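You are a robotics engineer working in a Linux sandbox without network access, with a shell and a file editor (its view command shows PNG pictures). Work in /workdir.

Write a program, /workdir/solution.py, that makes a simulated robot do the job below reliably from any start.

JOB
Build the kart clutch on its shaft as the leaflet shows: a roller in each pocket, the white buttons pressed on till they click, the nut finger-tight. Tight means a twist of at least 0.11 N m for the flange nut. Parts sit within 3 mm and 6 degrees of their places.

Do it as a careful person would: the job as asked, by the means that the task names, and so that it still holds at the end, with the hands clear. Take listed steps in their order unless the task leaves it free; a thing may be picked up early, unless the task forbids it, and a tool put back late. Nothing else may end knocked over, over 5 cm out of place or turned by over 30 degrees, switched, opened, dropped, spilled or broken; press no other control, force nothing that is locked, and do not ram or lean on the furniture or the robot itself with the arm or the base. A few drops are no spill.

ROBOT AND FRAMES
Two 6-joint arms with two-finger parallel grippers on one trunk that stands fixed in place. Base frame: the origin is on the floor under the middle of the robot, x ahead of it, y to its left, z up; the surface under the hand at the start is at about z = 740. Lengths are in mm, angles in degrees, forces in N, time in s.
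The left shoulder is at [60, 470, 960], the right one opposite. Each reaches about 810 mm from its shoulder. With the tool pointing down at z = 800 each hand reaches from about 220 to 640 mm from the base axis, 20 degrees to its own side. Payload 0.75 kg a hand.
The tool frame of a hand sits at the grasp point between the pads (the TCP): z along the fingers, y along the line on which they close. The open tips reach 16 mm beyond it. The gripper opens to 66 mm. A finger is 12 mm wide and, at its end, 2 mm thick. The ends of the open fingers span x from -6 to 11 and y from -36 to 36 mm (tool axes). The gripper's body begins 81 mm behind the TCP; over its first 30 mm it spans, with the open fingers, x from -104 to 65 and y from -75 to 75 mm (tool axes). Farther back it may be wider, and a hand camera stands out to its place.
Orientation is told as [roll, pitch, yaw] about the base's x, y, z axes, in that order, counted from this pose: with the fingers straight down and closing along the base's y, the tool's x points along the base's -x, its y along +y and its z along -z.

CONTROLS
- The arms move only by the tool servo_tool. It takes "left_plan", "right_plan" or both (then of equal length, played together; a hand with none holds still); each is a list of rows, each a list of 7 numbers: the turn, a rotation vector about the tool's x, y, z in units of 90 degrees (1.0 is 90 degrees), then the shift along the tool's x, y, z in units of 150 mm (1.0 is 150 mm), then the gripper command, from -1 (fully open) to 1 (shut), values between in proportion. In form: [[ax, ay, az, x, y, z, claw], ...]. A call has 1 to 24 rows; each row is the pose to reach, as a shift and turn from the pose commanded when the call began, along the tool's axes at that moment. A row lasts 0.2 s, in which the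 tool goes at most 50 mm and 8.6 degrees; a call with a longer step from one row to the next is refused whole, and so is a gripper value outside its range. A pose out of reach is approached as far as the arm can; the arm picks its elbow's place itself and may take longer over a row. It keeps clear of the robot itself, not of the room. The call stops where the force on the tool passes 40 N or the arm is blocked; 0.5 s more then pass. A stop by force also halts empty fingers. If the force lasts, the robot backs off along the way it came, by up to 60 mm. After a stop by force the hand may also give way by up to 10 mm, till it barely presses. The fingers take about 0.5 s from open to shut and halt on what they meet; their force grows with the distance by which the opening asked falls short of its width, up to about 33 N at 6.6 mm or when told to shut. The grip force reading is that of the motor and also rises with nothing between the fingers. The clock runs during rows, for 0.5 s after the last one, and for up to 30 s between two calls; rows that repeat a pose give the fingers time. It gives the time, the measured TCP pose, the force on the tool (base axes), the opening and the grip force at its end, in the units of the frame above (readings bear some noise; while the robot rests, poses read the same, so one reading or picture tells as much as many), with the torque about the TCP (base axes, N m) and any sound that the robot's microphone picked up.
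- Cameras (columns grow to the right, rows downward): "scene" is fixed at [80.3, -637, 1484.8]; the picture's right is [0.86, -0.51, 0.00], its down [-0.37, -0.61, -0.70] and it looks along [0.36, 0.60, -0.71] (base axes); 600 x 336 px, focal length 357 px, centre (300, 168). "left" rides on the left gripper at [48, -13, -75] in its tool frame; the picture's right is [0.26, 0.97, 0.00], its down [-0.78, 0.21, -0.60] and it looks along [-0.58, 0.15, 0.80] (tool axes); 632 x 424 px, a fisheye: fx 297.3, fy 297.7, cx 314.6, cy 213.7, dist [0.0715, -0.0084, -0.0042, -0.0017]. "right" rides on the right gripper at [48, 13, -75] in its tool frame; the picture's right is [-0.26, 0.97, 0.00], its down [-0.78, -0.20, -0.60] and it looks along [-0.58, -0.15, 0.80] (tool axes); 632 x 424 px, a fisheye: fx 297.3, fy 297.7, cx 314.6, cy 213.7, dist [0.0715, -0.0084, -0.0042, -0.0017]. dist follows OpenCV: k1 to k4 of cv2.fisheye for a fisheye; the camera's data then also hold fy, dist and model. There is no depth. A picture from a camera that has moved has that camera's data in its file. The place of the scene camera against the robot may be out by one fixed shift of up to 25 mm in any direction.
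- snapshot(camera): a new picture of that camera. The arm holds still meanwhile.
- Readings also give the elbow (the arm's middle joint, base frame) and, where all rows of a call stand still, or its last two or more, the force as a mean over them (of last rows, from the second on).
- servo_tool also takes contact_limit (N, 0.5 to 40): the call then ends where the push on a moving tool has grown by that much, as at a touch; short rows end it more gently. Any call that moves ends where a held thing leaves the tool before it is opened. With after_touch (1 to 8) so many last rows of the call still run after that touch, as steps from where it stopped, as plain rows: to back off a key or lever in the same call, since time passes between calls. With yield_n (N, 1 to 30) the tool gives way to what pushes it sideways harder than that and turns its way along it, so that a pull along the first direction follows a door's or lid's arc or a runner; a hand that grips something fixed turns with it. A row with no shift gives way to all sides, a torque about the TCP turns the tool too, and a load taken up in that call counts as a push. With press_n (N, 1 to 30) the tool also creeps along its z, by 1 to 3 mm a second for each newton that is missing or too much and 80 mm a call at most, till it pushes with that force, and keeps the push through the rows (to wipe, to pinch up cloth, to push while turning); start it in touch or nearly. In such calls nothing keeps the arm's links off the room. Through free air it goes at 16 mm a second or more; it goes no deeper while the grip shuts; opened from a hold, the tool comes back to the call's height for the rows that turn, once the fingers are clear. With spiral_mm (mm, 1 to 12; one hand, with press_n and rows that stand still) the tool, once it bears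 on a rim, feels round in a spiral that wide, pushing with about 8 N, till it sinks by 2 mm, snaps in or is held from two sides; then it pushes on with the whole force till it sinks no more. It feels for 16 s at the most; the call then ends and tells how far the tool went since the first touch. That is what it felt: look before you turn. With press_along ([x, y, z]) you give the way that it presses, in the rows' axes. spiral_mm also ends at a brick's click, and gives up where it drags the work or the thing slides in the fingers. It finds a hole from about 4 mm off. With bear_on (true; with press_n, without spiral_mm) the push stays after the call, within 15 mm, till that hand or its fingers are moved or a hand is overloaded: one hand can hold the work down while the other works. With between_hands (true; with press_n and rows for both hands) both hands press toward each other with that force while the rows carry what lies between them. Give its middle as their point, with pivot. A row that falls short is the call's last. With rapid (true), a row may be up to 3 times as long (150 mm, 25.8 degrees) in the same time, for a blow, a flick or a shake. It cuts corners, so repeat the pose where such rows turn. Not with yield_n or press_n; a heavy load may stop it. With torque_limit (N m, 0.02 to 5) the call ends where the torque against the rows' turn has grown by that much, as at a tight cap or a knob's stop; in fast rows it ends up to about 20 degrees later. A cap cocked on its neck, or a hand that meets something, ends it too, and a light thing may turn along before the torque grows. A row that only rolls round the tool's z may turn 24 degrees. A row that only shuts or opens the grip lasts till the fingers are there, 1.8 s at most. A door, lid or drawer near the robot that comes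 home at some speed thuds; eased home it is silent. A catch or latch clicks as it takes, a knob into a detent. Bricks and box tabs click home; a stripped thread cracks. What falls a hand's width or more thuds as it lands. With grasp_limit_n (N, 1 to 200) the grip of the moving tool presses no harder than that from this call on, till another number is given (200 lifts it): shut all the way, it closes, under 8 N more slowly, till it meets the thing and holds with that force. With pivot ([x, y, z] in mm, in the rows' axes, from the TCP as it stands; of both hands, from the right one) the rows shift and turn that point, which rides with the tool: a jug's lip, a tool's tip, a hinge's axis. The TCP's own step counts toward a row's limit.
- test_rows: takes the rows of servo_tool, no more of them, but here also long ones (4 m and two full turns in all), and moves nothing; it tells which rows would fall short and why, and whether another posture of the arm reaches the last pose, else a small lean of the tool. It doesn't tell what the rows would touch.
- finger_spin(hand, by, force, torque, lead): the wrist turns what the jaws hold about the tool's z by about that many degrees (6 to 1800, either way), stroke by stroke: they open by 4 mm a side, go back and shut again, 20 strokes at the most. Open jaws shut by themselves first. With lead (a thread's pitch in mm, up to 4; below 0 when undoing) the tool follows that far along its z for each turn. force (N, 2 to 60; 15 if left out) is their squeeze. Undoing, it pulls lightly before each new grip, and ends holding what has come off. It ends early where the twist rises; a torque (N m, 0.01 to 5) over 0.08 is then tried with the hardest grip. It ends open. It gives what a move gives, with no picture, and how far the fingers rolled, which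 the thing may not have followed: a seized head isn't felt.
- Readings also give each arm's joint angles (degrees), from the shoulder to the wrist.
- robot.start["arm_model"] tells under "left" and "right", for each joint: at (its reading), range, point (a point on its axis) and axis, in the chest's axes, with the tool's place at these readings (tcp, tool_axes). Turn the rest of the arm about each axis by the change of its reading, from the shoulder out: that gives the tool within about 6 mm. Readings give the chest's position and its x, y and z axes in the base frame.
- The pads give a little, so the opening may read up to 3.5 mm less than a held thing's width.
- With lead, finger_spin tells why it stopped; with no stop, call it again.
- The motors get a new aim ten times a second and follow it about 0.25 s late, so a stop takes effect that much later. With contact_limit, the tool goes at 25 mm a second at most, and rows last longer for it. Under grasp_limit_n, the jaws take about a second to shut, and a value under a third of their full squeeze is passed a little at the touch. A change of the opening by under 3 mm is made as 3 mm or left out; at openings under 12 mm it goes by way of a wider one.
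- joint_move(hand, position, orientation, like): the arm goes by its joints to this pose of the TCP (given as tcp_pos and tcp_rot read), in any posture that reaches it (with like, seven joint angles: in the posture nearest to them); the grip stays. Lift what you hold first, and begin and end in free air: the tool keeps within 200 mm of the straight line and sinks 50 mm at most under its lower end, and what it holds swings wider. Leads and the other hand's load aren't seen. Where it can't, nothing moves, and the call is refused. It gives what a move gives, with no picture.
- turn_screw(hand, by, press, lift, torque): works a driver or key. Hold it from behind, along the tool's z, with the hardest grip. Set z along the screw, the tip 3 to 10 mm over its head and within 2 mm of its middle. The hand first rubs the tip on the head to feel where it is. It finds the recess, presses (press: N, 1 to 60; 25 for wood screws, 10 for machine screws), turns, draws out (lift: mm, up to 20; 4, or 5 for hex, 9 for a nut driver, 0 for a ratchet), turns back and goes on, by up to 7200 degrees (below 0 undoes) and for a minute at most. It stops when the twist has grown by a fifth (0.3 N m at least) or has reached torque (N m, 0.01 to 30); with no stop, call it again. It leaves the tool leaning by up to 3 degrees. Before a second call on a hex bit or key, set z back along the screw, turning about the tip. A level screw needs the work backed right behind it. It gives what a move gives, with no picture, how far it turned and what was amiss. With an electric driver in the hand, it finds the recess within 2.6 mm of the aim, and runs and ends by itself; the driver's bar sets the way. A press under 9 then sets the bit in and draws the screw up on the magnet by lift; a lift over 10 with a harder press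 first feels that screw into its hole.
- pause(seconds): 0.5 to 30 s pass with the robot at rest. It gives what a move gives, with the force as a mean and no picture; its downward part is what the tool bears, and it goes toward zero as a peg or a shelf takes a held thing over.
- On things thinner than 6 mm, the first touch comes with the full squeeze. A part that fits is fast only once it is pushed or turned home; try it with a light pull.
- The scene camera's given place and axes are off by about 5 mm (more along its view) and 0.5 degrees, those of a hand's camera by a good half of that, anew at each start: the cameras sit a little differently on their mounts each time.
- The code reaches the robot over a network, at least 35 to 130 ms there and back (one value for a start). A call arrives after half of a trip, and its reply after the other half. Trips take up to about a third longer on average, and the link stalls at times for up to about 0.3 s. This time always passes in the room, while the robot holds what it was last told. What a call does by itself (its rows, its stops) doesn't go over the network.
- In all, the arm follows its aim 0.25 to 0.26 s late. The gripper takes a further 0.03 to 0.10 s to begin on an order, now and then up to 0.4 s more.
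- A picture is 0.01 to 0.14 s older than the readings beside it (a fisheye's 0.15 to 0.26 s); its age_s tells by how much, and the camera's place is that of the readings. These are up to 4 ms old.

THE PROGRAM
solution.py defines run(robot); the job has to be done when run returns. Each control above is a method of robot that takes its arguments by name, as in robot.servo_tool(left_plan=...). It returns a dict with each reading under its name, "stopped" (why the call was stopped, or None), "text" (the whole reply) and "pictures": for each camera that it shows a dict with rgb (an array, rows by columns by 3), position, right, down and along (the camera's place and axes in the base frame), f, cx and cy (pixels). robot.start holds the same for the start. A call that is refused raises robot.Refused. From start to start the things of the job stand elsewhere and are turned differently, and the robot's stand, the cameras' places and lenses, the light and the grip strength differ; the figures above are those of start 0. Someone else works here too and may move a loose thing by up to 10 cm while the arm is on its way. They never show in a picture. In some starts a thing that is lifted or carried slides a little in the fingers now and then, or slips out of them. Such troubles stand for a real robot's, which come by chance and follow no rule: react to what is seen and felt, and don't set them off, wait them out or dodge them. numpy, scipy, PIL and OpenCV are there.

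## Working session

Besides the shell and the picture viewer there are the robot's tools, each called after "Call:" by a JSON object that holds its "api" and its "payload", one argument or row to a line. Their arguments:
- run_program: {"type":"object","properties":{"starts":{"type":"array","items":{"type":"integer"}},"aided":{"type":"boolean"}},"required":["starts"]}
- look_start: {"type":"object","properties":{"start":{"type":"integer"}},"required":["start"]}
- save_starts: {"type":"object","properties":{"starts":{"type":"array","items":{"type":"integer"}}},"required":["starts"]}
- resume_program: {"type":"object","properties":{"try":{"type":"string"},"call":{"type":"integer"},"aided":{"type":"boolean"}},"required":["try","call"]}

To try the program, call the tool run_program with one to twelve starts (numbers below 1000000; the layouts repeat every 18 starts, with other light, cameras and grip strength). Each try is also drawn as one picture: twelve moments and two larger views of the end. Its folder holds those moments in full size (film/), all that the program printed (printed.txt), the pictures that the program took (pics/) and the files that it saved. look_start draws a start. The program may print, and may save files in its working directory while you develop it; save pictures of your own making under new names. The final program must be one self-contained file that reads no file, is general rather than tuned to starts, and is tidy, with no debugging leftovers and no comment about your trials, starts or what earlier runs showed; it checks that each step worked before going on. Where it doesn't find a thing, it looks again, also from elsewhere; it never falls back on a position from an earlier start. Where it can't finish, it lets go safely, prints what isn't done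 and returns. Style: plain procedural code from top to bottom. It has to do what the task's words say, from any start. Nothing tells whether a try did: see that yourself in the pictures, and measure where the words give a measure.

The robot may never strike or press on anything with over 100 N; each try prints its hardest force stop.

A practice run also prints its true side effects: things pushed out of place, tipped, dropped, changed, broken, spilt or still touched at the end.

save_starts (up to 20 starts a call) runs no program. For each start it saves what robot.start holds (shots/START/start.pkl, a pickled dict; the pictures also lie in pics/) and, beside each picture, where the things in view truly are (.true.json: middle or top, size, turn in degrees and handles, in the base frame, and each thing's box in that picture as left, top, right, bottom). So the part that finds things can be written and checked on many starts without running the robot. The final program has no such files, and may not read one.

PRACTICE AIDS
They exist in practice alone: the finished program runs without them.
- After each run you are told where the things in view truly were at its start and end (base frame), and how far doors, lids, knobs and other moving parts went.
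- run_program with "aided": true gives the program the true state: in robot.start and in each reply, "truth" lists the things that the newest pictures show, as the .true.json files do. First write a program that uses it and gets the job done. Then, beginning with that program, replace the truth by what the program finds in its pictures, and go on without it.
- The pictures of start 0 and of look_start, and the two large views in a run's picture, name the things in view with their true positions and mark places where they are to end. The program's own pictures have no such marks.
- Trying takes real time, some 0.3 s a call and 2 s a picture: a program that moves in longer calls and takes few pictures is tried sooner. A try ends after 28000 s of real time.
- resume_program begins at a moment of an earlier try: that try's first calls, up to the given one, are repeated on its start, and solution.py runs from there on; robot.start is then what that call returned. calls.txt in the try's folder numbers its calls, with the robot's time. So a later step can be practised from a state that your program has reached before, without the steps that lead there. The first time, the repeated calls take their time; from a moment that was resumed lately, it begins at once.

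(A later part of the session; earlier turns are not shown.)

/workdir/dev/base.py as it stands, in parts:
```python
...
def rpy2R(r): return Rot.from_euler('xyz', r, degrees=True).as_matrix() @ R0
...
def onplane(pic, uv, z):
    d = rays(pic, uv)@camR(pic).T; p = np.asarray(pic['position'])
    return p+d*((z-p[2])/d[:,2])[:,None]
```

Call:
{"api": "run_program", "payload": {
  "starts": [0],
  "aided": true
}}

```text
start 0: the program ran to its end; ended at 11 s after 15 calls; force stops 0; side effects: none; picture: runs/003_start0/film.png
truly, at the start (base frame, mm): shaft spacer middle [565.0, 206.0, 745.0], turned 155.0 degrees; fixed sheave middle [253.0, -58.0, 769.0], turned -47.0 degrees; idler bushing middle [452.0, 67.0, 747.0], turned -117.0 degrees; sliding sheave middle [469.0, 318.0, 756.0], turned -55.0 degrees; roller weight middle [433.0, -200.0, 757.0], turned -7.0 degrees; roller weight middle [427.0, -241.0, 757.0], turned -7.0 degrees; roller weight middle [422.0, -283.0, 757.0], turned -7.0 degrees; roller weight middle [482.0, -206.0, 757.0], turned -7.0 degrees; roller weight middle [477.0, -248.0, 757.0], turned -7.0 degrees; roller weight middle [472.0, -289.0, 757.0], turned -7.0 degrees; ramp plate middle [237.0, -206.0, 748.0], turned 169.0 degrees; thick washer middle [446.0, -411.0, 742.0], turned 103.0 degrees; slide button middle [593.0, -258.0, 746.0], turned 70.0 degrees; slide button middle [585.0, -22.0, 746.0], turned 57.0 degrees; slide button middle [316.0, -399.0, 746.0], turned -26.0 degrees; flange nut middle [590.0, -80.0, 747.0], turned -24.0 degrees
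truly, at the end (base frame, mm): shaft spacer middle [565.0, 206.0, 745.0], turned 155.0 degrees; fixed sheave middle [253.0, -58.0, 769.0], turned -47.0 degrees; idler bushing middle [452.0, 67.0, 747.0], turned -117.0 degrees; sliding sheave middle [469.0, 318.0, 756.0], turned -55.0 degrees; roller weight middle [433.0, -200.0, 757.0], turned -7.0 degrees; roller weight middle [427.0, -241.0, 757.0], turned -7.0 degrees; roller weight middle [422.0, -283.0, 757.0], turned -7.0 degrees; roller weight middle [482.0, -206.0, 757.0], turned -7.0 degrees; roller weight middle [477.0, -248.0, 757.0], turned -7.0 degrees; roller weight middle [472.0, -289.0, 757.0], turned -7.0 degrees; ramp plate middle [237.0, -206.0, 748.0], turned 169.0 degrees; thick washer middle [446.0, -411.0, 742.0], turned 103.0 degrees; slide button middle [593.0, -258.0, 746.0], turned 70.0 degrees; slide button middle [585.0, -22.0, 746.0], turned 57.0 degrees; slide button middle [316.0, -399.0, 746.0], turned -26.0 degrees; flange nut middle [590.0, -80.0, 747.0], turned -24.0 degrees
998.1]
left_tcp_rot: [-0.6, 0.0, 0.1]
left_contact_force: [2.0, -2.0, 0.5]
left_ft_torque: [0.03, 0.03, 0.05]
left_width: 66.0
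left_grip_force: 0.1
left_joint angles: [26.6, -16.0, 0.0, 118.9, 0.6, 76.9, 26.5]
left_elbow: [37.0, 481.1, 1265.2]
right_tcp_pos: [579.4, -254.4, 841.2]
right_tcp_rot: [0.2, -9.8, 6.6]
right_contact_force: [5.8, 3.2, -1.2]
right_ft_torque: [-0.03, 0.03, -0.1]
right_width: 66.0
right_grip_force: 0.0
right_joint angles: [23.5, 42.8, 0.0, 67.0, -3.0, 60.9, 18.1]
right_elbow: [287.1, -371.2, 1139.9]
right joints allow a turn about the tool's z of: [150.0, -190.0]
chest position: [0.1, 0.2, 960.2]
chest axes: [[1.0, 0.0, 0.0], [0.0, 1.0, 0.0], [0.0, 0.0, 1.0]]
taken dict_keys(['stopped', 'text', 'taken', 'truth', 'pictures'])
t: 9.6
left_tcp_pos: [298.4, 348.6, 997.8]
left_tcp_rot: [-0.6, 0.0, 0.1]
left_contact_force: [1.9, -1.2, 1.1]
left_ft_torque: [0.02, 0.05, 0.03]
left_width: 66.0
left_grip_force: 0.1
left_joint angles: [26.6, -16.0, 0.0, 118.9, 0.6, 76.9, 26.5]
left_elbow: [37.0, 481.1, 1265.2]
right_tcp_pos: [596.4, -162.8, 854.8]
right_tcp_rot: [-0.1, -9.8, 7.5]
right_contact_force: [-8.2, -5.1, -0.4]
right_ft_torque: [-0.01, 0.05, 0.04]
right_width: 66.0
right_grip_force: 0.0
right_joint angles: [31.1, 58.7, 0.0, 33.9, -4.0, 78.5, 24.1]
right_elbow: [306.2, -322.0, 1064.9]
right joints allow a turn about the tool's z of: [150.0, -200.0]
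chest position: [0.1, 0.2, 960.2]
chest axes: [[1.0, 0.0, 0.0], [0.0, 1.0, 0.0], [0.0, 0.0, 1.0]]
taken dict_keys(['stopped', 'text', 'taken', 'truth', 'pictures'])
t: 10.5
left_tcp_pos: [298.4, 348.6, 997.8]
left_tcp_rot: [-0.6, 0.0, 0.1]
left_contact_force: [2.4, -1.1, -0.1]
left_ft_torque: [0.0, 0.04, 0.05]
left_width: 66.0
left_grip_force: 0.0
left_joint angles: [26.6, -16.0, 0.0, 119.0, 0.6, 76.9, 26.5]
left_elbow: [37.0, 481.1, 1265.2]
right_tcp_pos: [603.4, -147.3, 867.6]
right_tcp_rot: [0.5, -11.1, 7.2]
right_contact_force: [-4.8, -4.0, 3.0]
right_ft_torque: [0.07, 0.01, 0.1]
right_width: 66.0
right_grip_force: 0.0
right_joint angles: [32.0, 66.9, 0.0, 15.3, -4.2, 87.6, 24.6]
right_elbow: [314.0, -311.1, 1023.1]
right hand out of reach, approached as far as the arm can: row 1 (row 1: joint 2 at its end (1 is at the shoulder); short by 17.0 mm and 0.0 degrees)
right joints allow a turn about the tool's z of: [150.0, -200.0]
chest position: [0.1, 0.2, 960.2]
chest axes: [[1.0, 0.0, 0.0], [0.0, 1.0, 0.0], [0.0, 0.0, 1.0]]
taken dict_keys(['stopped', 'text', 'taken', 'truth', 'pictures'])
```

```bash
cd /workdir; ls runs/003_start0 runs/003_start0/pics runs/003_start0/film; cat runs/003_start0/calls.txt; head -30 runs/003_start0/printed.txt
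```

```text
runs/003_start0:
calls.txt
film
film.png
pics
printed.txt
solution.py

runs/003_start0/film:
00_0s.png
01_0s.png
02_0s.png
03_6s.png
04_6s.png
05_6s.png
06_6s.png
07_6s.png
08_6s.png
09_11s.png
10_11s.png
11_11s.png

runs/003_start0/pics:
000_left.json
000_left.png
000_right.json
000_right.png
000_scene.json
000_scene.png
003_right.json
003_right.png
005_right.json
005_right.png
008_right.json
008_right.png
010_right.json
010_right.png
012_right.json
012_right.png
014_right.json
014_right.png
016_right.json
016_right.png
1 1.8 s servo_tool
2 3.5 s servo_tool
3 3.5 s snapshot
4 4.8 s servo_tool
5 4.9 s snapshot
6 6.1 s servo_tool
7 6.1 s snapshot
8 6.9 s servo_tool
9 6.9 s snapshot
10 8.4 s servo_tool
11 8.4 s snapshot
12 9.6 s servo_tool
13 9.7 s snapshot
14 10.5 s servo_tool
15 10.5 s snapshot
t: 1.8
left_tcp_pos: [300.1, 347.6, 998.5]
left_tcp_rot: [-0.6, 0.1, 0.1]
left_contact_force: [2.5, -1.7, 1.4]
left_ft_torque: [0.03, 0.02, 0.03]
left_width: 66.0
left_grip_force: 0.1
left_joint angles: [26.6, -15.7, 0.0, 118.5, 0.6, 77.0, 26.6]
left_elbow: [39.0, 480.9, 1265.1]
right_tcp_pos: [366.4, -201.2, 1018.5]
right_tcp_rot: [-0.8, 0.9, 0.3]
right_contact_force: [0.5, -0.3, -0.4]
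right_ft_torque: [0.04, -0.01, 0.03]
right_width: 66.0
right_grip_force: 0.2
right_joint angles: [41.3, 10.4, 0.0, 84.6, 0.0, 86.2, 41.0]
right_elbow: [145.2, -395.9, 1244.0]
left joints allow a turn about the tool's z of: [200.0, -140.0]
chest position: [0.1, 0.2, 960.2]
chest axes: [[1.0, 0.0, 0.0], [0.0, 1.0, 0.0], [0.0, 0.0, 1.0]]
dict_keys(['stopped', 'text', 't', 'left_tcp_pos', 'left_tcp_rot', 'left_contact_force', 'left_ft_torque', 'left_width', 'left_grip_force', 'left_joint angles', 'left_elbow', 'right_tcp_pos', 'right_tcp_rot', 'right_contact_force', 'right_ft_torque', 'right_width', 'right_grip_force', 'right_joint angles', 'right_elbow', "left joints allow a turn about the tool's z of", 'chest position', 'chest axes', 'truth', 'pictures']) dict_keys([])
t: 3.5
left_tcp_pos: [299.1, 348.2, 998.5]
left_tcp_rot: [-0.6, 0.0, 0.1]
left_contact_force: [2.2, -2.3, 1.2]
left_ft_torque: [0.01, 0.04, 0.06]
left_width: 66.0
left_grip_force: 0.0
left_joint angles: [26.6, -15.9, 0.0, 118.8, 0.6, 76.9, 26.5]
left_elbow: [38.0, 481.0, 1265.0]
```

View /workdir/runs/003_start0/film.png

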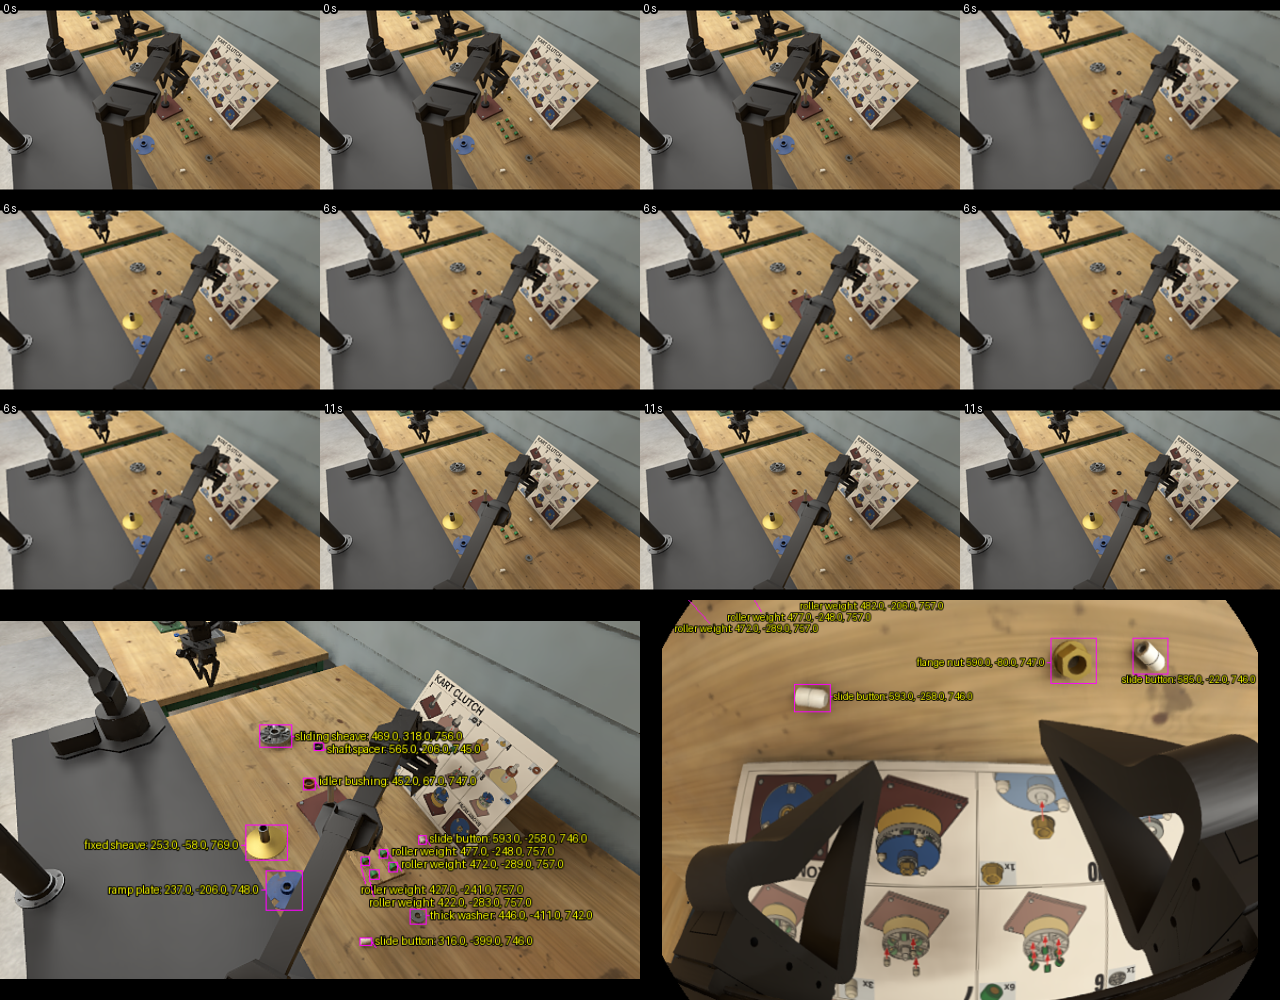

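```bash
cd /workdir; python3 -c "
import cv2,numpy as np
ims=[cv2.imread(f'runs/003_start0/pics/{k:03d}_right.png')[::-1,::-1] for k in [3,5,8,10,12,14]]
cv2.imwrite('/tmp/a.png',np.vstack([np.hstack(ims[i:i+2]) for i in (0,2,4)]))
"
```

```text
(no output)
```

View /tmp/a.png

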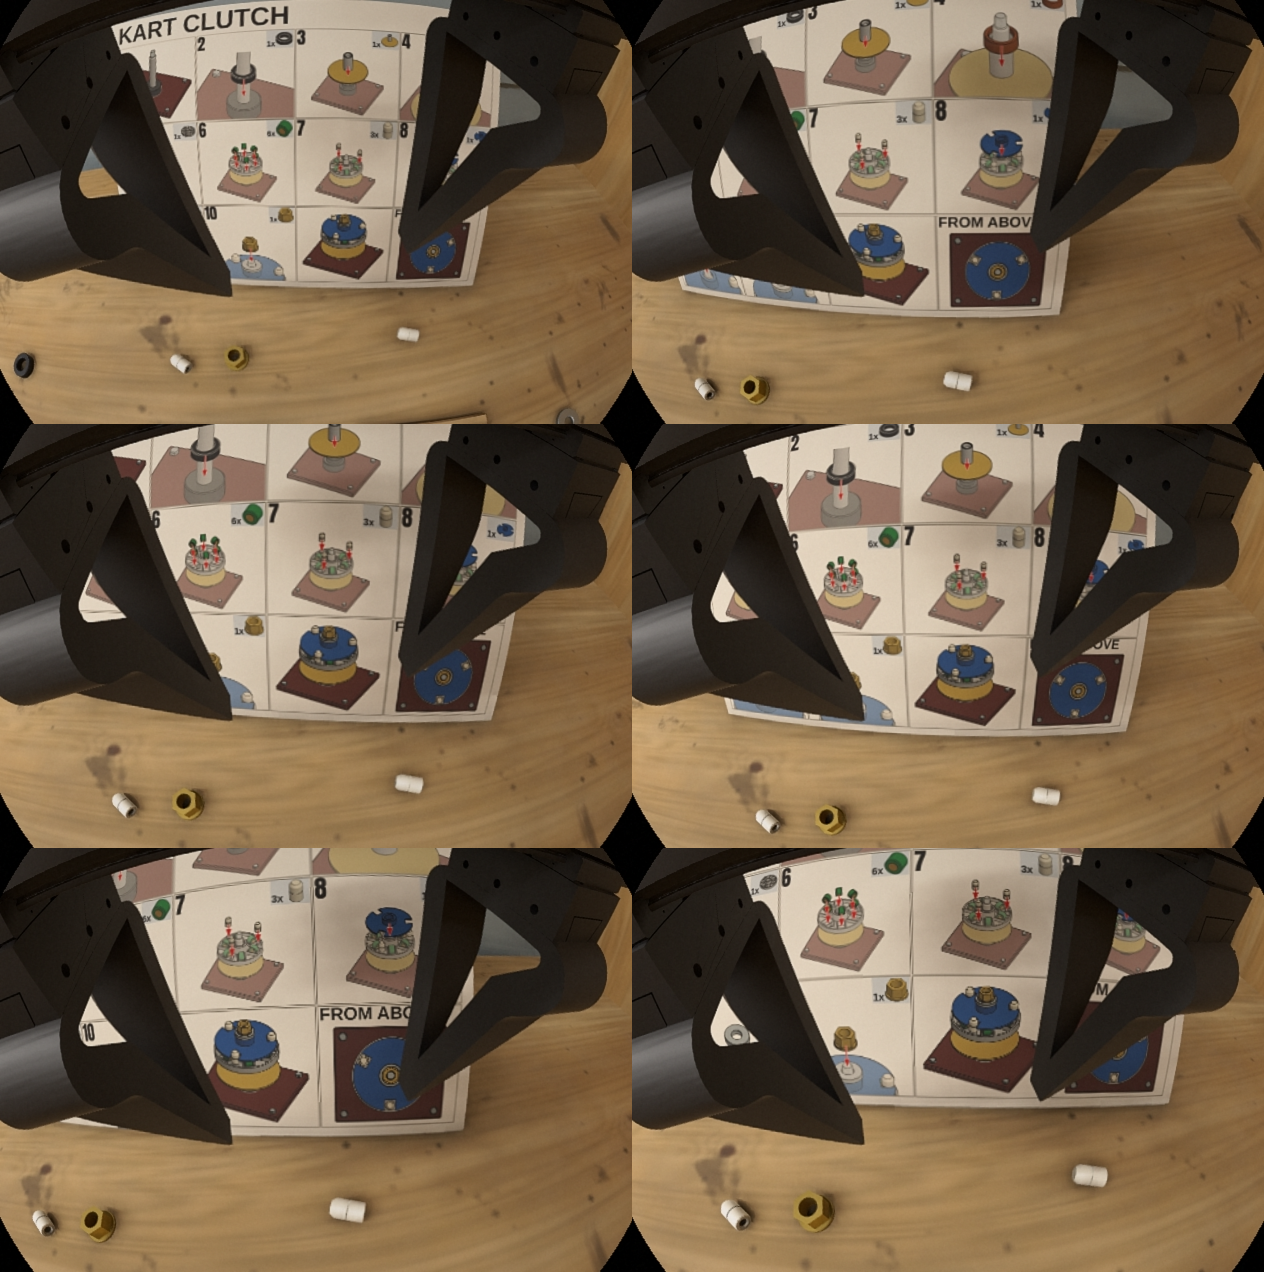

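```bash
cd /workdir; cat > dev/mot.py <<'EOF'
S = {}
def note(r):
    if 'left_tcp_pos' in r: S['r'] = r
    return r
def pose(h):
    r = S['r']; return np.array(r[h+'_tcp_pos'], float), rpy2R(r[h+'_tcp_rot'])
def rows_to(p0, Ra, p1, Rb, grip, step=45.0, turn=8.0):
    d = Ra.T@(np.asarray(p1, float)-p0); rv = Rot.from_matrix(Ra.T@Rb).as_rotvec(degrees=True)
    n = int(max(1, np.ceil(np.linalg.norm(d)/step), np.ceil(np.linalg.norm(rv)/turn)))
    return [list(rv*k/n/90)+list(d*k/n/150)+[grip] for k in range(1, n+1)]
def go(robot, h, p, R, grip=-1, step=45.0, **kw):
    while True:
        p0, Ra = pose(h)
        rows = rows_to(p0, Ra, p, R, grip, step)
        r = note(robot.servo_tool(**{h+'_plan': rows[:24]}, **kw))
        if len(rows) <= 24 or r['stopped']: return r
def snap(robot, h, name):
    r = robot.snapshot(camera=h)
    pic = dict(r['pictures'][h]); pic['truth']=r.get('truth')
    q=S['r']
    if h!='scene':
        pic['tcp'] = q.get(h+'_tcp_pos'); pic['rot'] = q.get(h+'_tcp_rot');  pic['width']=q.get(h+'_width'); pic['joints']=q.get(h+'_joint angles')
    pickle.dump(pic, open(name+'.pkl', 'wb'))
    return pic
def settle(robot): return note(robot.pause(seconds=0.5))
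EOF
cat > dev/e2.py <<'EOF'
def run(robot):
    note(robot.start)
    def look(h, name, x,y,z, rpy=(0,0,0), grip=-1, up=True):
        if up:
            p,R=pose(h); go(robot,h,[p[0],p[1],max(p[2],900)],R,grip)
            go(robot,h,[x,y,max(z,900)],rpy2R(rpy),grip)
        r=go(robot,h,[x,y,z],rpy2R(rpy),grip); settle(robot)
        pic=snap(robot,h,name); print(name, pic['tcp'], pic['rot'], r['stopped'])
    look('left','slide_a',469,318,800)
    look('left','slide_b',499,318,800,(0,20,0),up=False)
    look('left','slide_c',489,318,800,(0,36,0),up=False)
    look('left','slide_d',439,318,800,(0,-20,0),up=False)
    look('left','slide_e',469,318,800,(0,20,60),up=False)
    look('left','spacer_a',565,206,780)
    look('left','idler_a',452,67,780)
    look('left','fixed_a',273,-58,830)
    look('left','shaft_a',452,-60,880)
    look('left','x',300,350,950)
    look('right','roll_a',433,-200,790,(0,0,-7))
    look('right','roll_b',433,-200,790,(0,0,83))
    look('right','ramp_a',257,-206,790)
    look('right','wash_a',446,-411,780)
    look('right','btn_a',316,-399,775,(0,0,-26))
    look('right','btn_b',316,-399,775,(0,0,64),up=False)
    look('right','btn_c',316,-399,775,(0,0,-116),up=False)
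    look('right','nut_a',590,-80,785)
    look('right','shaft_b',452,-60,880)
    look('right','shaft_c',392,-60,850,(0,-20,0))
    look('right','closed',392,-160,950,(0,0,0),1)
EOF
cat dev/base.py dev/mot.py dev/e2.py > solution.py
```

```text
(no output)
```

Call:
{"api": "run_program", "payload": {
  "starts": [0],
  "aided": true
}}

```text
start 0: the program ran to its end; ended at 97 s after 93 calls; force stops 0; side effects: none; picture: runs/004_start0/film.png
truly, at the start (base frame, mm): shaft spacer middle [565.0, 206.0, 745.0], turned 155.0 degrees; fixed sheave middle [253.0, -58.0, 769.0], turned -47.0 degrees; idler bushing middle [452.0, 67.0, 747.0], turned -117.0 degrees; sliding sheave middle [469.0, 318.0, 756.0], turned -55.0 degrees; roller weight middle [433.0, -200.0, 757.0], turned -7.0 degrees; roller weight middle [427.0, -241.0, 757.0], turned -7.0 degrees; roller weight middle [422.0, -283.0, 757.0], turned -7.0 degrees; roller weight middle [482.0, -206.0, 757.0], turned -7.0 degrees; roller weight middle [477.0, -248.0, 757.0], turned -7.0 degrees; roller weight middle [472.0, -289.0, 757.0], turned -7.0 degrees; ramp plate middle [237.0, -206.0, 748.0], turned 169.0 degrees; thick washer middle [446.0, -411.0, 742.0], turned 103.0 degrees; slide button middle [593.0, -258.0, 746.0], turned 70.0 degrees; slide button middle [585.0, -22.0, 746.0], turned 57.0 degrees; slide button middle [316.0, -399.0, 746.0], turned -26.0 degrees; flange nut middle [590.0, -80.0, 747.0], turned -24.0 degrees
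truly, at the end (base frame, mm): shaft spacer middle [565.0, 206.0, 745.0], turned 155.0 degrees; fixed sheave middle [253.0, -58.0, 769.0], turned -47.0 degrees; idler bushing middle [452.0, 67.0, 747.0], turned -117.0 degrees; sliding sheave middle [469.0, 318.0, 756.0], turned -55.0 degrees; roller weight middle [433.0, -200.0, 757.0], turned -7.0 degrees; roller weight middle [427.0, -241.0, 757.0], turned -7.0 degrees; roller weight middle [422.0, -283.0, 757.0], turned -7.0 degrees; roller weight middle [482.0, -206.0, 757.0], turned -7.0 degrees; roller weight middle [477.0, -248.0, 757.0], turned -7.0 degrees; roller weight middle [472.0, -289.0, 757.0], turned -7.0 degrees; ramp plate middle [237.0, -206.0, 748.0], turned 169.0 degrees; thick washer middle [446.0, -411.0, 742.0], turned 103.0 degrees; slide button middle [593.0, -258.0, 746.0], turned 70.0 degrees; slide button middle [585.0, -22.0, 746.0], turned 57.0 degrees; slide button middle [316.0, -399.0, 746.0], turned -26.0 degrees; flange nut middle [590.0, -80.0, 747.0], turned -24.0 degrees
slide_a [468.1, 316.8, 798.1] [-0.3, -0.1, -0.1] None
slide_b [496.1, 317.4, 795.3] [0.5, 20.8, 0.0] None
slide_c [490.2, 318.0, 798.9] [0.0, 35.9, -0.3] None
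slide_d [441.8, 322.0, 797.2] [0.0, -19.8, 0.6] None
slide_e [466.0, 313.4, 804.6] [-0.6, 20.2, 58.9] None
spacer_a [570.7, 203.2, 784.7] [-0.1, -0.4, -0.2] None
idler_a [456.3, 60.9, 792.4] [-0.8, -1.4, 0.2] None
fixed_a [276.4, -61.4, 834.6] [-0.6, -0.3, 0.2] None
shaft_a [327.7, -57.5, 903.3] [-0.8, -0.3, 0.6] None
x [298.2, 352.2, 949.4] [0.0, 0.4, -0.1] None
roll_a [436.1, -195.8, 793.1] [0.5, -0.3, -7.1] None
roll_b [441.2, -193.9, 805.6] [-1.7, -1.6, 82.8] None
ramp_a [258.0, -203.5, 796.1] [0.7, -0.9, -0.5] None
wash_a [454.1, -408.1, 783.0] [0.8, -0.9, 0.1] None
btn_a [317.0, -395.0, 779.4] [0.5, -0.7, -26.1] None
btn_b [312.8, -400.1, 774.7] [0.4, 0.1, 63.7] None
btn_c [314.2, -401.1, 773.8] [-0.1, -0.2, -115.6] None
nut_a [544.0, -136.5, 902.7] [-0.4, -0.4, -20.1] None
shaft_b [450.4, -59.3, 880.4] [-0.2, -0.2, 0.4] None
shaft_c [396.0, -59.0, 862.8] [1.2, -20.8, -0.3] None
closed [390.6, -158.4, 953.8] [0.4, -0.1, 0.4] None
```

```bash
cd /workdir; ls runs/004_start0 | head -40; cat > dev/mont.py <<'EOF'
import sys, pickle, cv2, numpy as np
def load(f):
    return pickle.load(open(f,'rb'))['rgb'][...,::-1].copy() if f.endswith('.pkl') else cv2.imread(f)
def mont(files, out, cols=2, crop=None, scale=1, flip=False):
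    ims=[]
    for f in files:
        im=load(f) if isinstance(f,str) else f
        if crop: im=im[crop[1]:crop[3],crop[0]:crop[2]]
        if flip: im=im[::-1,::-1]
        im=cv2.resize(im,None,fx=scale,fy=scale,interpolation=cv2.INTER_CUBIC)
        if isinstance(f,str): cv2.putText(im,f.split('/')[-1][:-4],(4,14),0,0.5,(255,255,0),1)
        ims.append(im)
    H=max(i.shape[0] for i in ims); W=max(i.shape[1] for i in ims)
    ims=[np.pad(i,((0,H-i.shape[0]),(0,W-i.shape[1]),(0,0))) for i in ims]
    while len(ims)%cols: ims.append(np.zeros_like(ims[0]))
    cv2.imwrite(out,np.vstack([np.hstack(ims[i:i+cols]) for i in range(0,len(ims),cols)]))
EOF
python3 -c "
import sys; sys.path.insert(0,'dev')
from mont import *
d='runs/004_start0/'
mont([d+n+'.pkl' for n in ['slide_a','slide_b','slide_c','slide_d','slide_e','fixed_a']],'/tmp/a.png')
mont([d+n+'.pkl' for n in ['spacer_a','idler_a','roll_a','roll_b','ramp_a','wash_a']],'/tmp/b.png')
mont([d+n+'.pkl' for n in ['btn_a','btn_b','btn_c','shaft_b','shaft_c','closed']],'/tmp/c.png')
"
```

```text
btn_a.pkl
btn_b.pkl
btn_c.pkl
calls.txt
closed.pkl
film
film.png
fixed_a.pkl
idler_a.pkl
nut_a.pkl
pics
printed.txt
ramp_a.pkl
roll_a.pkl
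roll_b.pkl
shaft_a.pkl
shaft_b.pkl
shaft_c.pkl
slide_a.pkl
slide_b.pkl
slide_c.pkl
slide_d.pkl
slide_e.pkl
solution.py
spacer_a.pkl
wash_a.pkl
x.pkl
```

View /tmp/a.png

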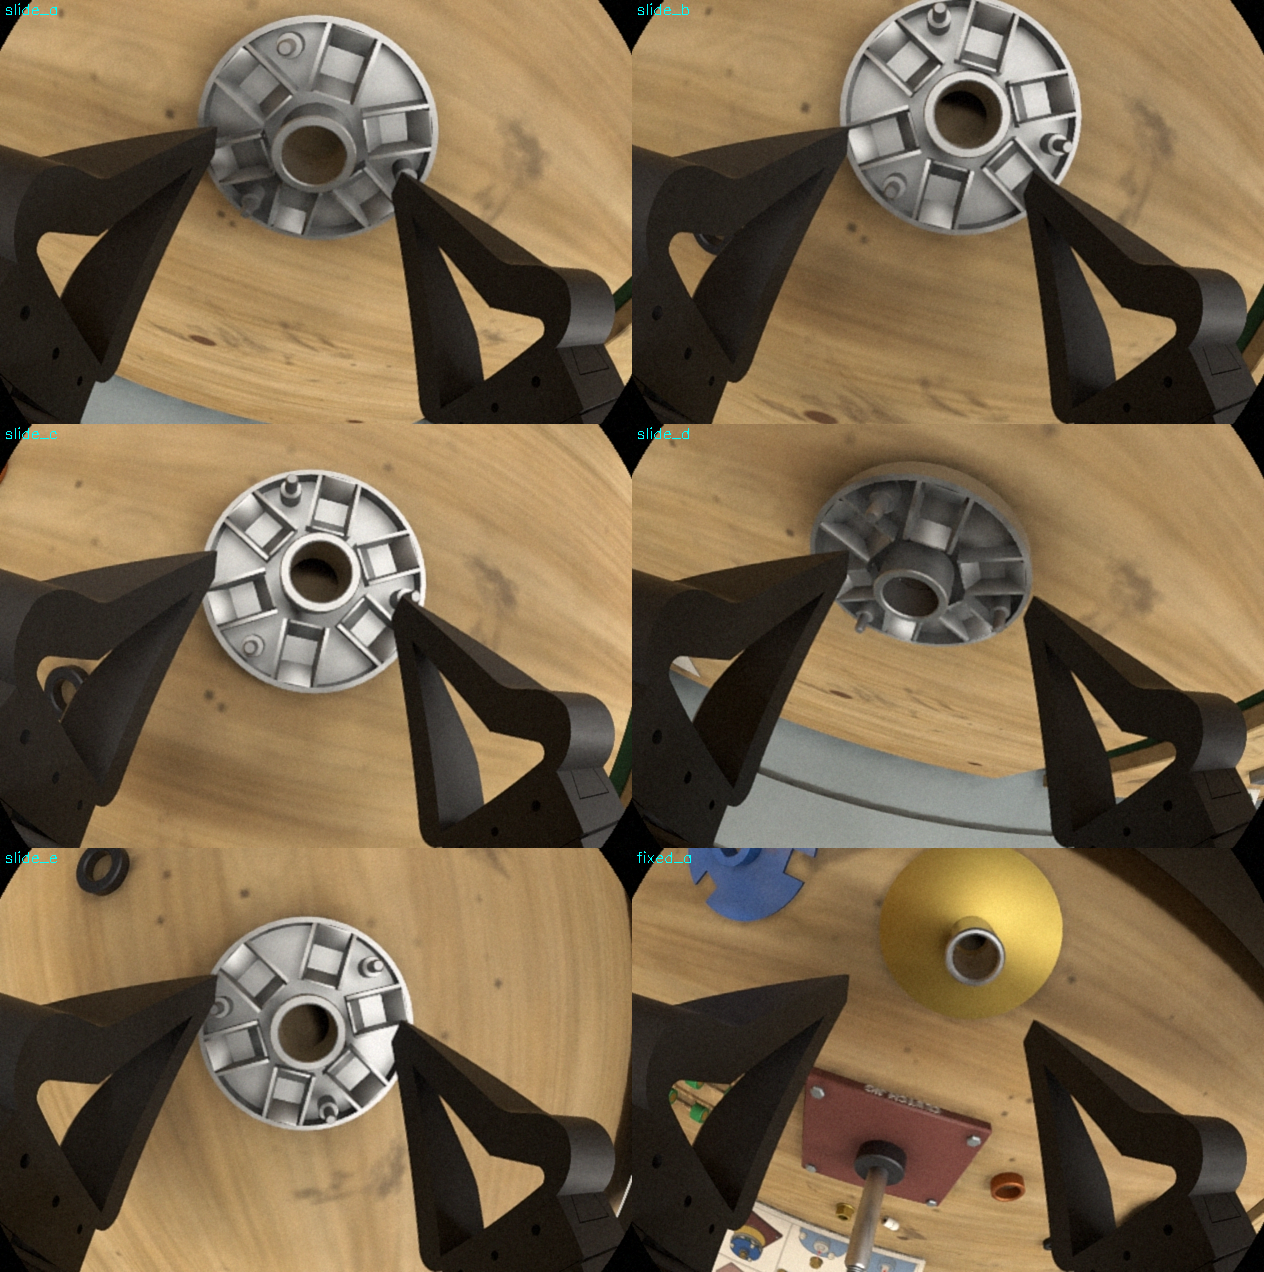

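View /tmp/b.png

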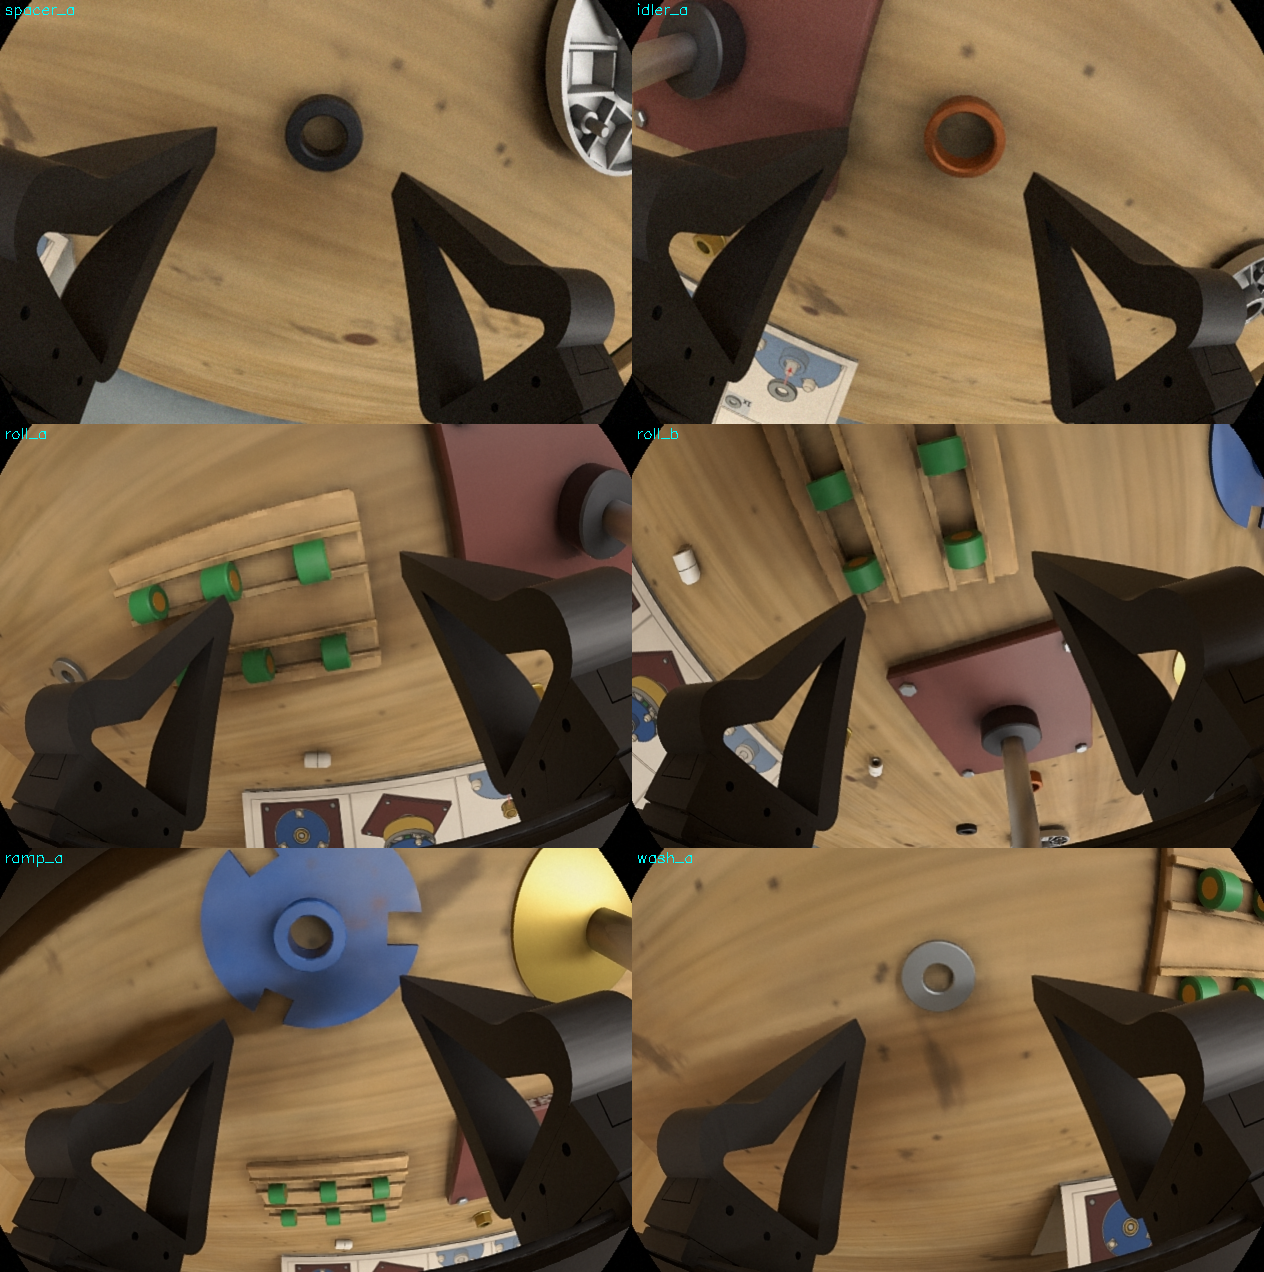

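View /tmp/c.png

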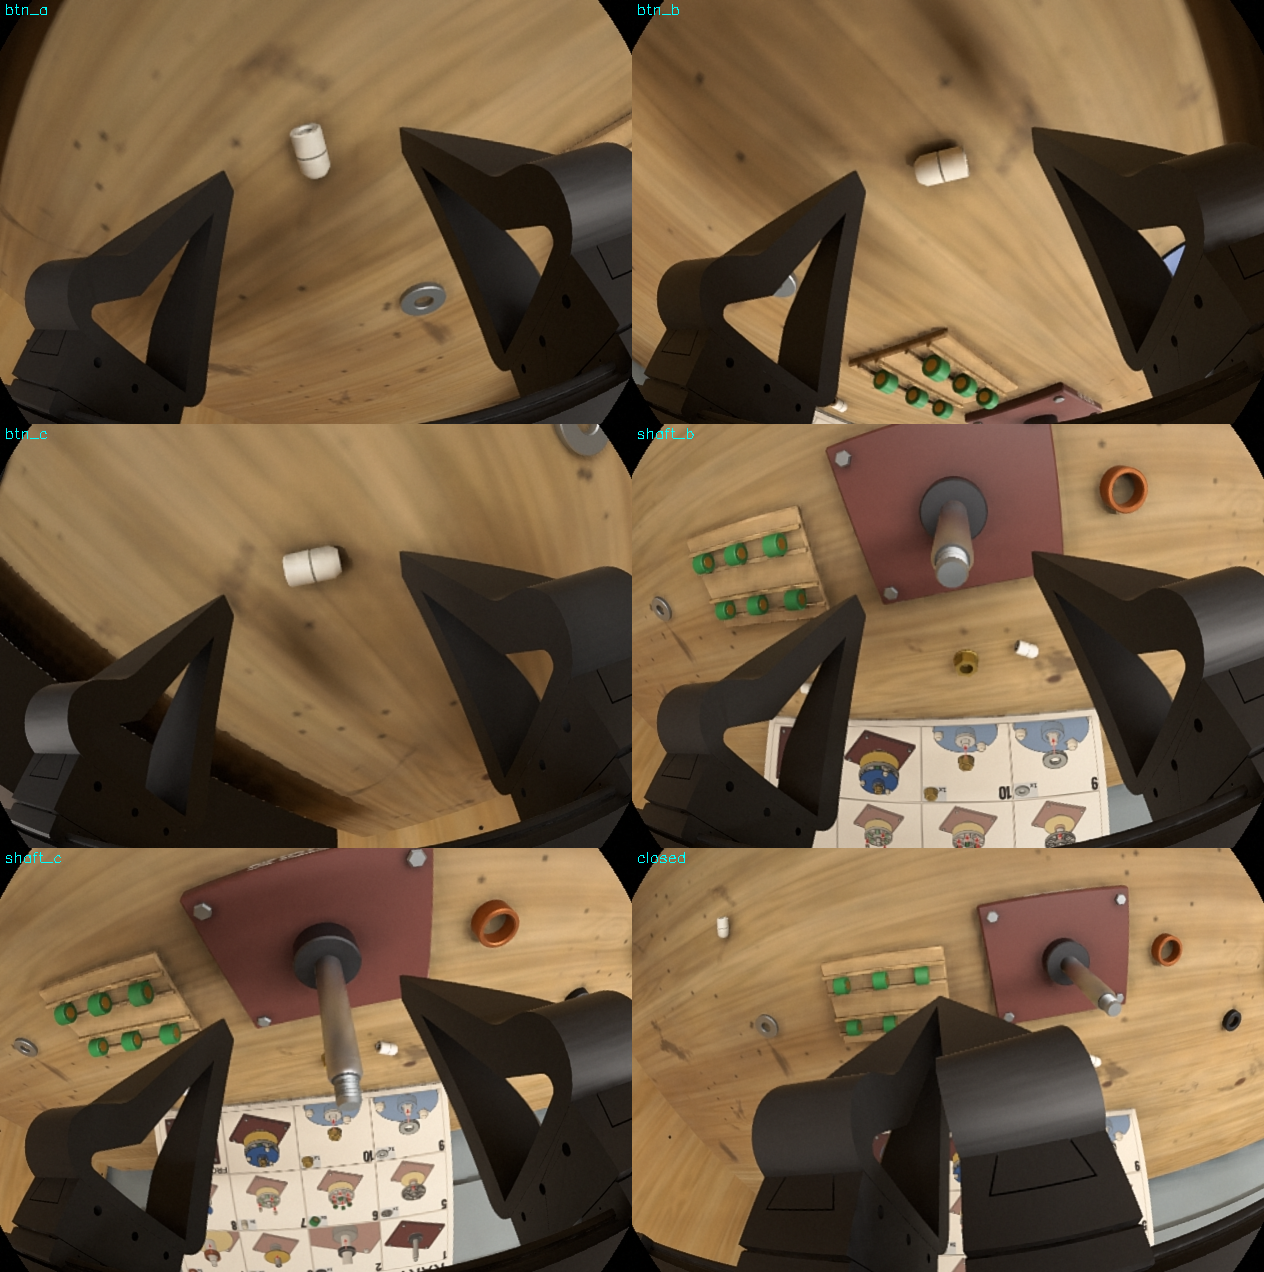

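```bash
cd /workdir; cat > /tmp/t.py <<'EOF'
import sys; sys.path.insert(0,'dev')
from base import *
import json
for s in range(18):
    d=pickle.load(open(f'shots/{s}/start.pkl','rb'))
    est=[]
    for c in ['scene','left','right']:
        p=d['pictures'][c]; im=cv2.GaussianBlur(p['rgb'],(0,0),1).astype(float)
        R,G,B=im[...,0],im[...,1],im[...,2]
        m=((R>1.35*G)&(B>0.72*G)&(R>45)).astype(np.uint8)
        m=cv2.morphologyEx(m,cv2.MORPH_OPEN,np.ones((3,3)))
        v,u=np.nonzero(m)
        if len(u)<100: continue
        P=onplane(p,np.c_[u,v],750)
        ok=(P[:,0]>200)&(P[:,0]<620)&(abs(P[:,1])<400)
        P=P[ok]
        if len(P)<100: continue
        md=np.median(P,0); P=P[np.linalg.norm(P-md,axis=1)<110]
        if len(P)<100: continue
        r=cv2.minAreaRect(P[:,:2].astype(np.float32))
        est.append((r[1][0]*r[1][1],c,np.round(r[0]),np.round(r[1]),round(r[2])))
    est.sort(key=lambda e:abs(e[0]-140*160))
    e=est[0]; c=e[2]
    th={}
    for cc in ['scene','left','right']:
        for t in json.load(open(f'/workdir/shots/{s}/pics/000_{cc}.true.json'))['things']:
            th[(t['name'],tuple(t['centre']))]=t
    dl=lambda p:int(np.hypot(p[0]-60,p[1]-470)); dr=lambda p:int(np.hypot(p[0]-60,p[1]+470))
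    print(s,e[1:],'L',dl(c),'R',dr(c))
    print('    ',' '.join(f"{k[0].split()[0][:3]+k[0].split()[1][:2]}:{dl(k[1])}/{dr(k[1])}" for k in th if 'roller' not in k[0]), 'roll',[max(f(k[1]) for k in th if 'roller' in k[0]) for f in (dl,dr)])
EOF
python3 /tmp/t.py
```

```text
0 ('right', array([449., -54.]), array([149., 130.]), 89) L 652 R 569
     shasp:569/843 fixsh:562/454 idlbu:562/664 slish:436/887 rampl:698/317 thiwa:961/390 slibu:902/573 slibu:719/690 slibu:905/265 flanu:763/658 roll [863, 497]
1 ('scene', array([ 485., -161.]), array([152., 133.]), 90) L 760 R 525
     shasp:758/416 fixsh:638/720 idlbu:822/385 slish:420/862 rampl:751/304 thiwa:826/704 slibu:1035/429 slibu:803/632 slibu:1039/505 flanu:1024/603 roll [971, 533]
2 ('left', array([ 434., -122.]), array([156., 131.]), 90) L 700 R 510
     shasp:793/590 fixsh:527/668 idlbu:647/626 slish:425/827 rampl:926/243 thiwa:768/650 slibu:847/536 slibu:724/598 slibu:620/497 flanu:715/330 roll [894, 455]
3 ('right', array([ 450., -133.]), array([146., 121.]), 89) L 718 R 515
     shasp:494/629 fixsh:587/713 idlbu:374/672 slish:633/907 rampl:1015/438 thiwa:673/430 slibu:786/689 slibu:896/316 slibu:1008/346 flanu:633/620 roll [860, 434]
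4 ('left', array([427., -53.]), array([127., 153.]), 2) L 638 R 555
     shasp:480/747 fixsh:553/463 idlbu:542/699 slish:446/915 rampl:1076/397 thiwa:778/269 slibu:669/392 slibu:955/325 slibu:926/549 flanu:763/679 roll [858, 495]
5 ('left', array([ 433., -159.]), array([150., 128.]), 88) L 731 R 485
     shasp:620/599 fixsh:477/590 idlbu:716/653 slish:466/810 rampl:1111/381 thiwa:750/339 slibu:878/357 slibu:1146/494 slibu:942/579 flanu:819/596 roll [992, 494]
6 ('left', array([456.,  25.]), array([138., 153.]), 1) L 595 R 633
     shasp:449/623 fixsh:424/789 idlbu:558/774 slish:477/994 rampl:931/372 thiwa:742/557 slibu:810/384 slibu:528/533 slibu:850/432 flanu:683/577 roll [735, 481]
7 ('right', array([445., -70.]), array([134., 148.]), 0) L 663 R 555
     shasp:506/632 fixsh:406/743 idlbu:713/689 slish:524/974 rampl:986/416 thiwa:861/214 slibu:658/473 slibu:660/318 slibu:849/370 flanu:542/515 roll [892, 537]
8 ('scene', array([489., -55.]), array([147., 132.]), 90) L 677 R 596
     shasp:634/746 fixsh:650/1016 idlbu:839/647 slish:282/792 rampl:1033/504 thiwa:858/329 slibu:763/412 slibu:833/393 slibu:958/665 flanu:645/512 roll [873, 554]
9 ('scene', array([ 490., -104.]), array([144., 129.]), 88) L 717 R 564
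     shasp:660/460 fixsh:591/797 idlbu:870/627 slish:325/872 rampl:1030/585 thiwa:580/660 slibu:804/659 slibu:760/676 slibu:952/266 flanu:1070/406 roll [920, 506]
10 ('right', array([ 509., -125.]), array([145., 134.]), 88) L 745 R 566
     shasp:517/510 fixsh:582/699 idlbu:386/751 slish:493/883 rampl:1056/449 thiwa:810/643 slibu:638/491 slibu:973/518 flanu:724/698 roll [855, 448]
11 ('scene', array([539., -75.]), array([144., 126.]), 90) L 725 R 620
     shasp:596/514 fixsh:566/765 idlbu:619/898 slish:559/971 rampl:1085/553 thiwa:908/444 slibu:754/357 slibu:668/458 slibu:758/706 flanu:567/621 roll [952, 628]
12 ('left', array([497.,  82.]), array([151., 132.]), 90) L 584 R 704
     shasp:519/515 fixsh:529/957 idlbu:532/817 slish:413/749 rampl:935/625 thiwa:832/494 slibu:483/627 slibu:713/722 slibu:596/463 flanu:607/823 roll [759, 593]
13 ('left', array([437., 128.]), array([153., 132.]), 89) L 509 R 706
     shasp:612/529 fixsh:499/929 idlbu:332/865 slish:352/1023 rampl:782/325 thiwa:826/581 slibu:775/431 slibu:775/527 slibu:597/857 flanu:633/754 roll [729, 640]
14 ('scene', array([484., -60.]), array([128., 154.]), 4) L 678 R 589
     shasp:930/561 fixsh:615/761 idlbu:774/354 slish:450/623 rampl:1106/422 thiwa:998/534 slibu:915/328 slibu:972/608 flanu:1039/512 roll [939, 482]
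15 ('scene', array([489.,   7.]), array([133., 158.]), 0) L 631 R 641
     shasp:479/711 fixsh:599/762 idlbu:604/500 slish:428/956 rampl:978/527 thiwa:771/672 slibu:873/596 slibu:790/272 slibu:673/457 flanu:628/387 roll [842, 574]
16 ('scene', array([ 448., -171.]), array([131., 147.]), 1) L 749 R 489
     shasp:599/513 fixsh:587/645 idlbu:732/633 slish:589/865 rampl:1006/304 thiwa:840/615 slibu:920/519 slibu:1124/362 slibu:850/430 flanu:865/537 roll [780, 376]
17 ('scene', array([454., -14.]), array([132., 159.]), 0) L 624 R 602
     shasp:459/857 fixsh:538/753 idlbu:374/731 slish:318/879 rampl:1003/433 thiwa:479/595 slibu:663/691 slibu:846/634 slibu:801/312 flanu:739/330 roll [674, 489]
```

```bash
cd /workdir; cat > dev/e3.py <<'EOF'
LOG=[]
def run(robot):
    note(robot.start)
    h='right'
    def show(tag,r):
        LOG.append((tag,{k:v for k,v in r.items() if k not in('pictures','truth','text')}))
        print(tag, r['t'], r[h+'_tcp_pos'], r[h+'_tcp_rot'], r[h+'_contact_force'], r[h+'_ft_torque'], r[h+'_joint angles'])
    go(robot,'left',[300,350,1000],rpy2R([0,0,0]))
    R=rpy2R([0,0,45])
    show('go',go(robot,h,[420,-110,900],R))
    for k in range(4): show('pause',note(robot.pause(seconds=1)))
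    show('pause',note(robot.pause(seconds=5)))
    def step(d,rv=(0,0,0),n=1):
        return note(robot.servo_tool(right_plan=[list(np.array(rv)/90)+list(np.array(d)/150)+[-1]]*n))
    for ax in range(3):
        for s,n in ((1,6),(-1,12),(1,6)):
            for k in range(n):
                d=np.zeros(3); d[ax]=2*s
                show(f'ax{ax} {s}',step(d))
    pickle.dump(LOG,open('log.pkl','wb'))
EOF
cat dev/base.py dev/mot.py dev/e3.py > solution.py
```

```text
(no output)
```

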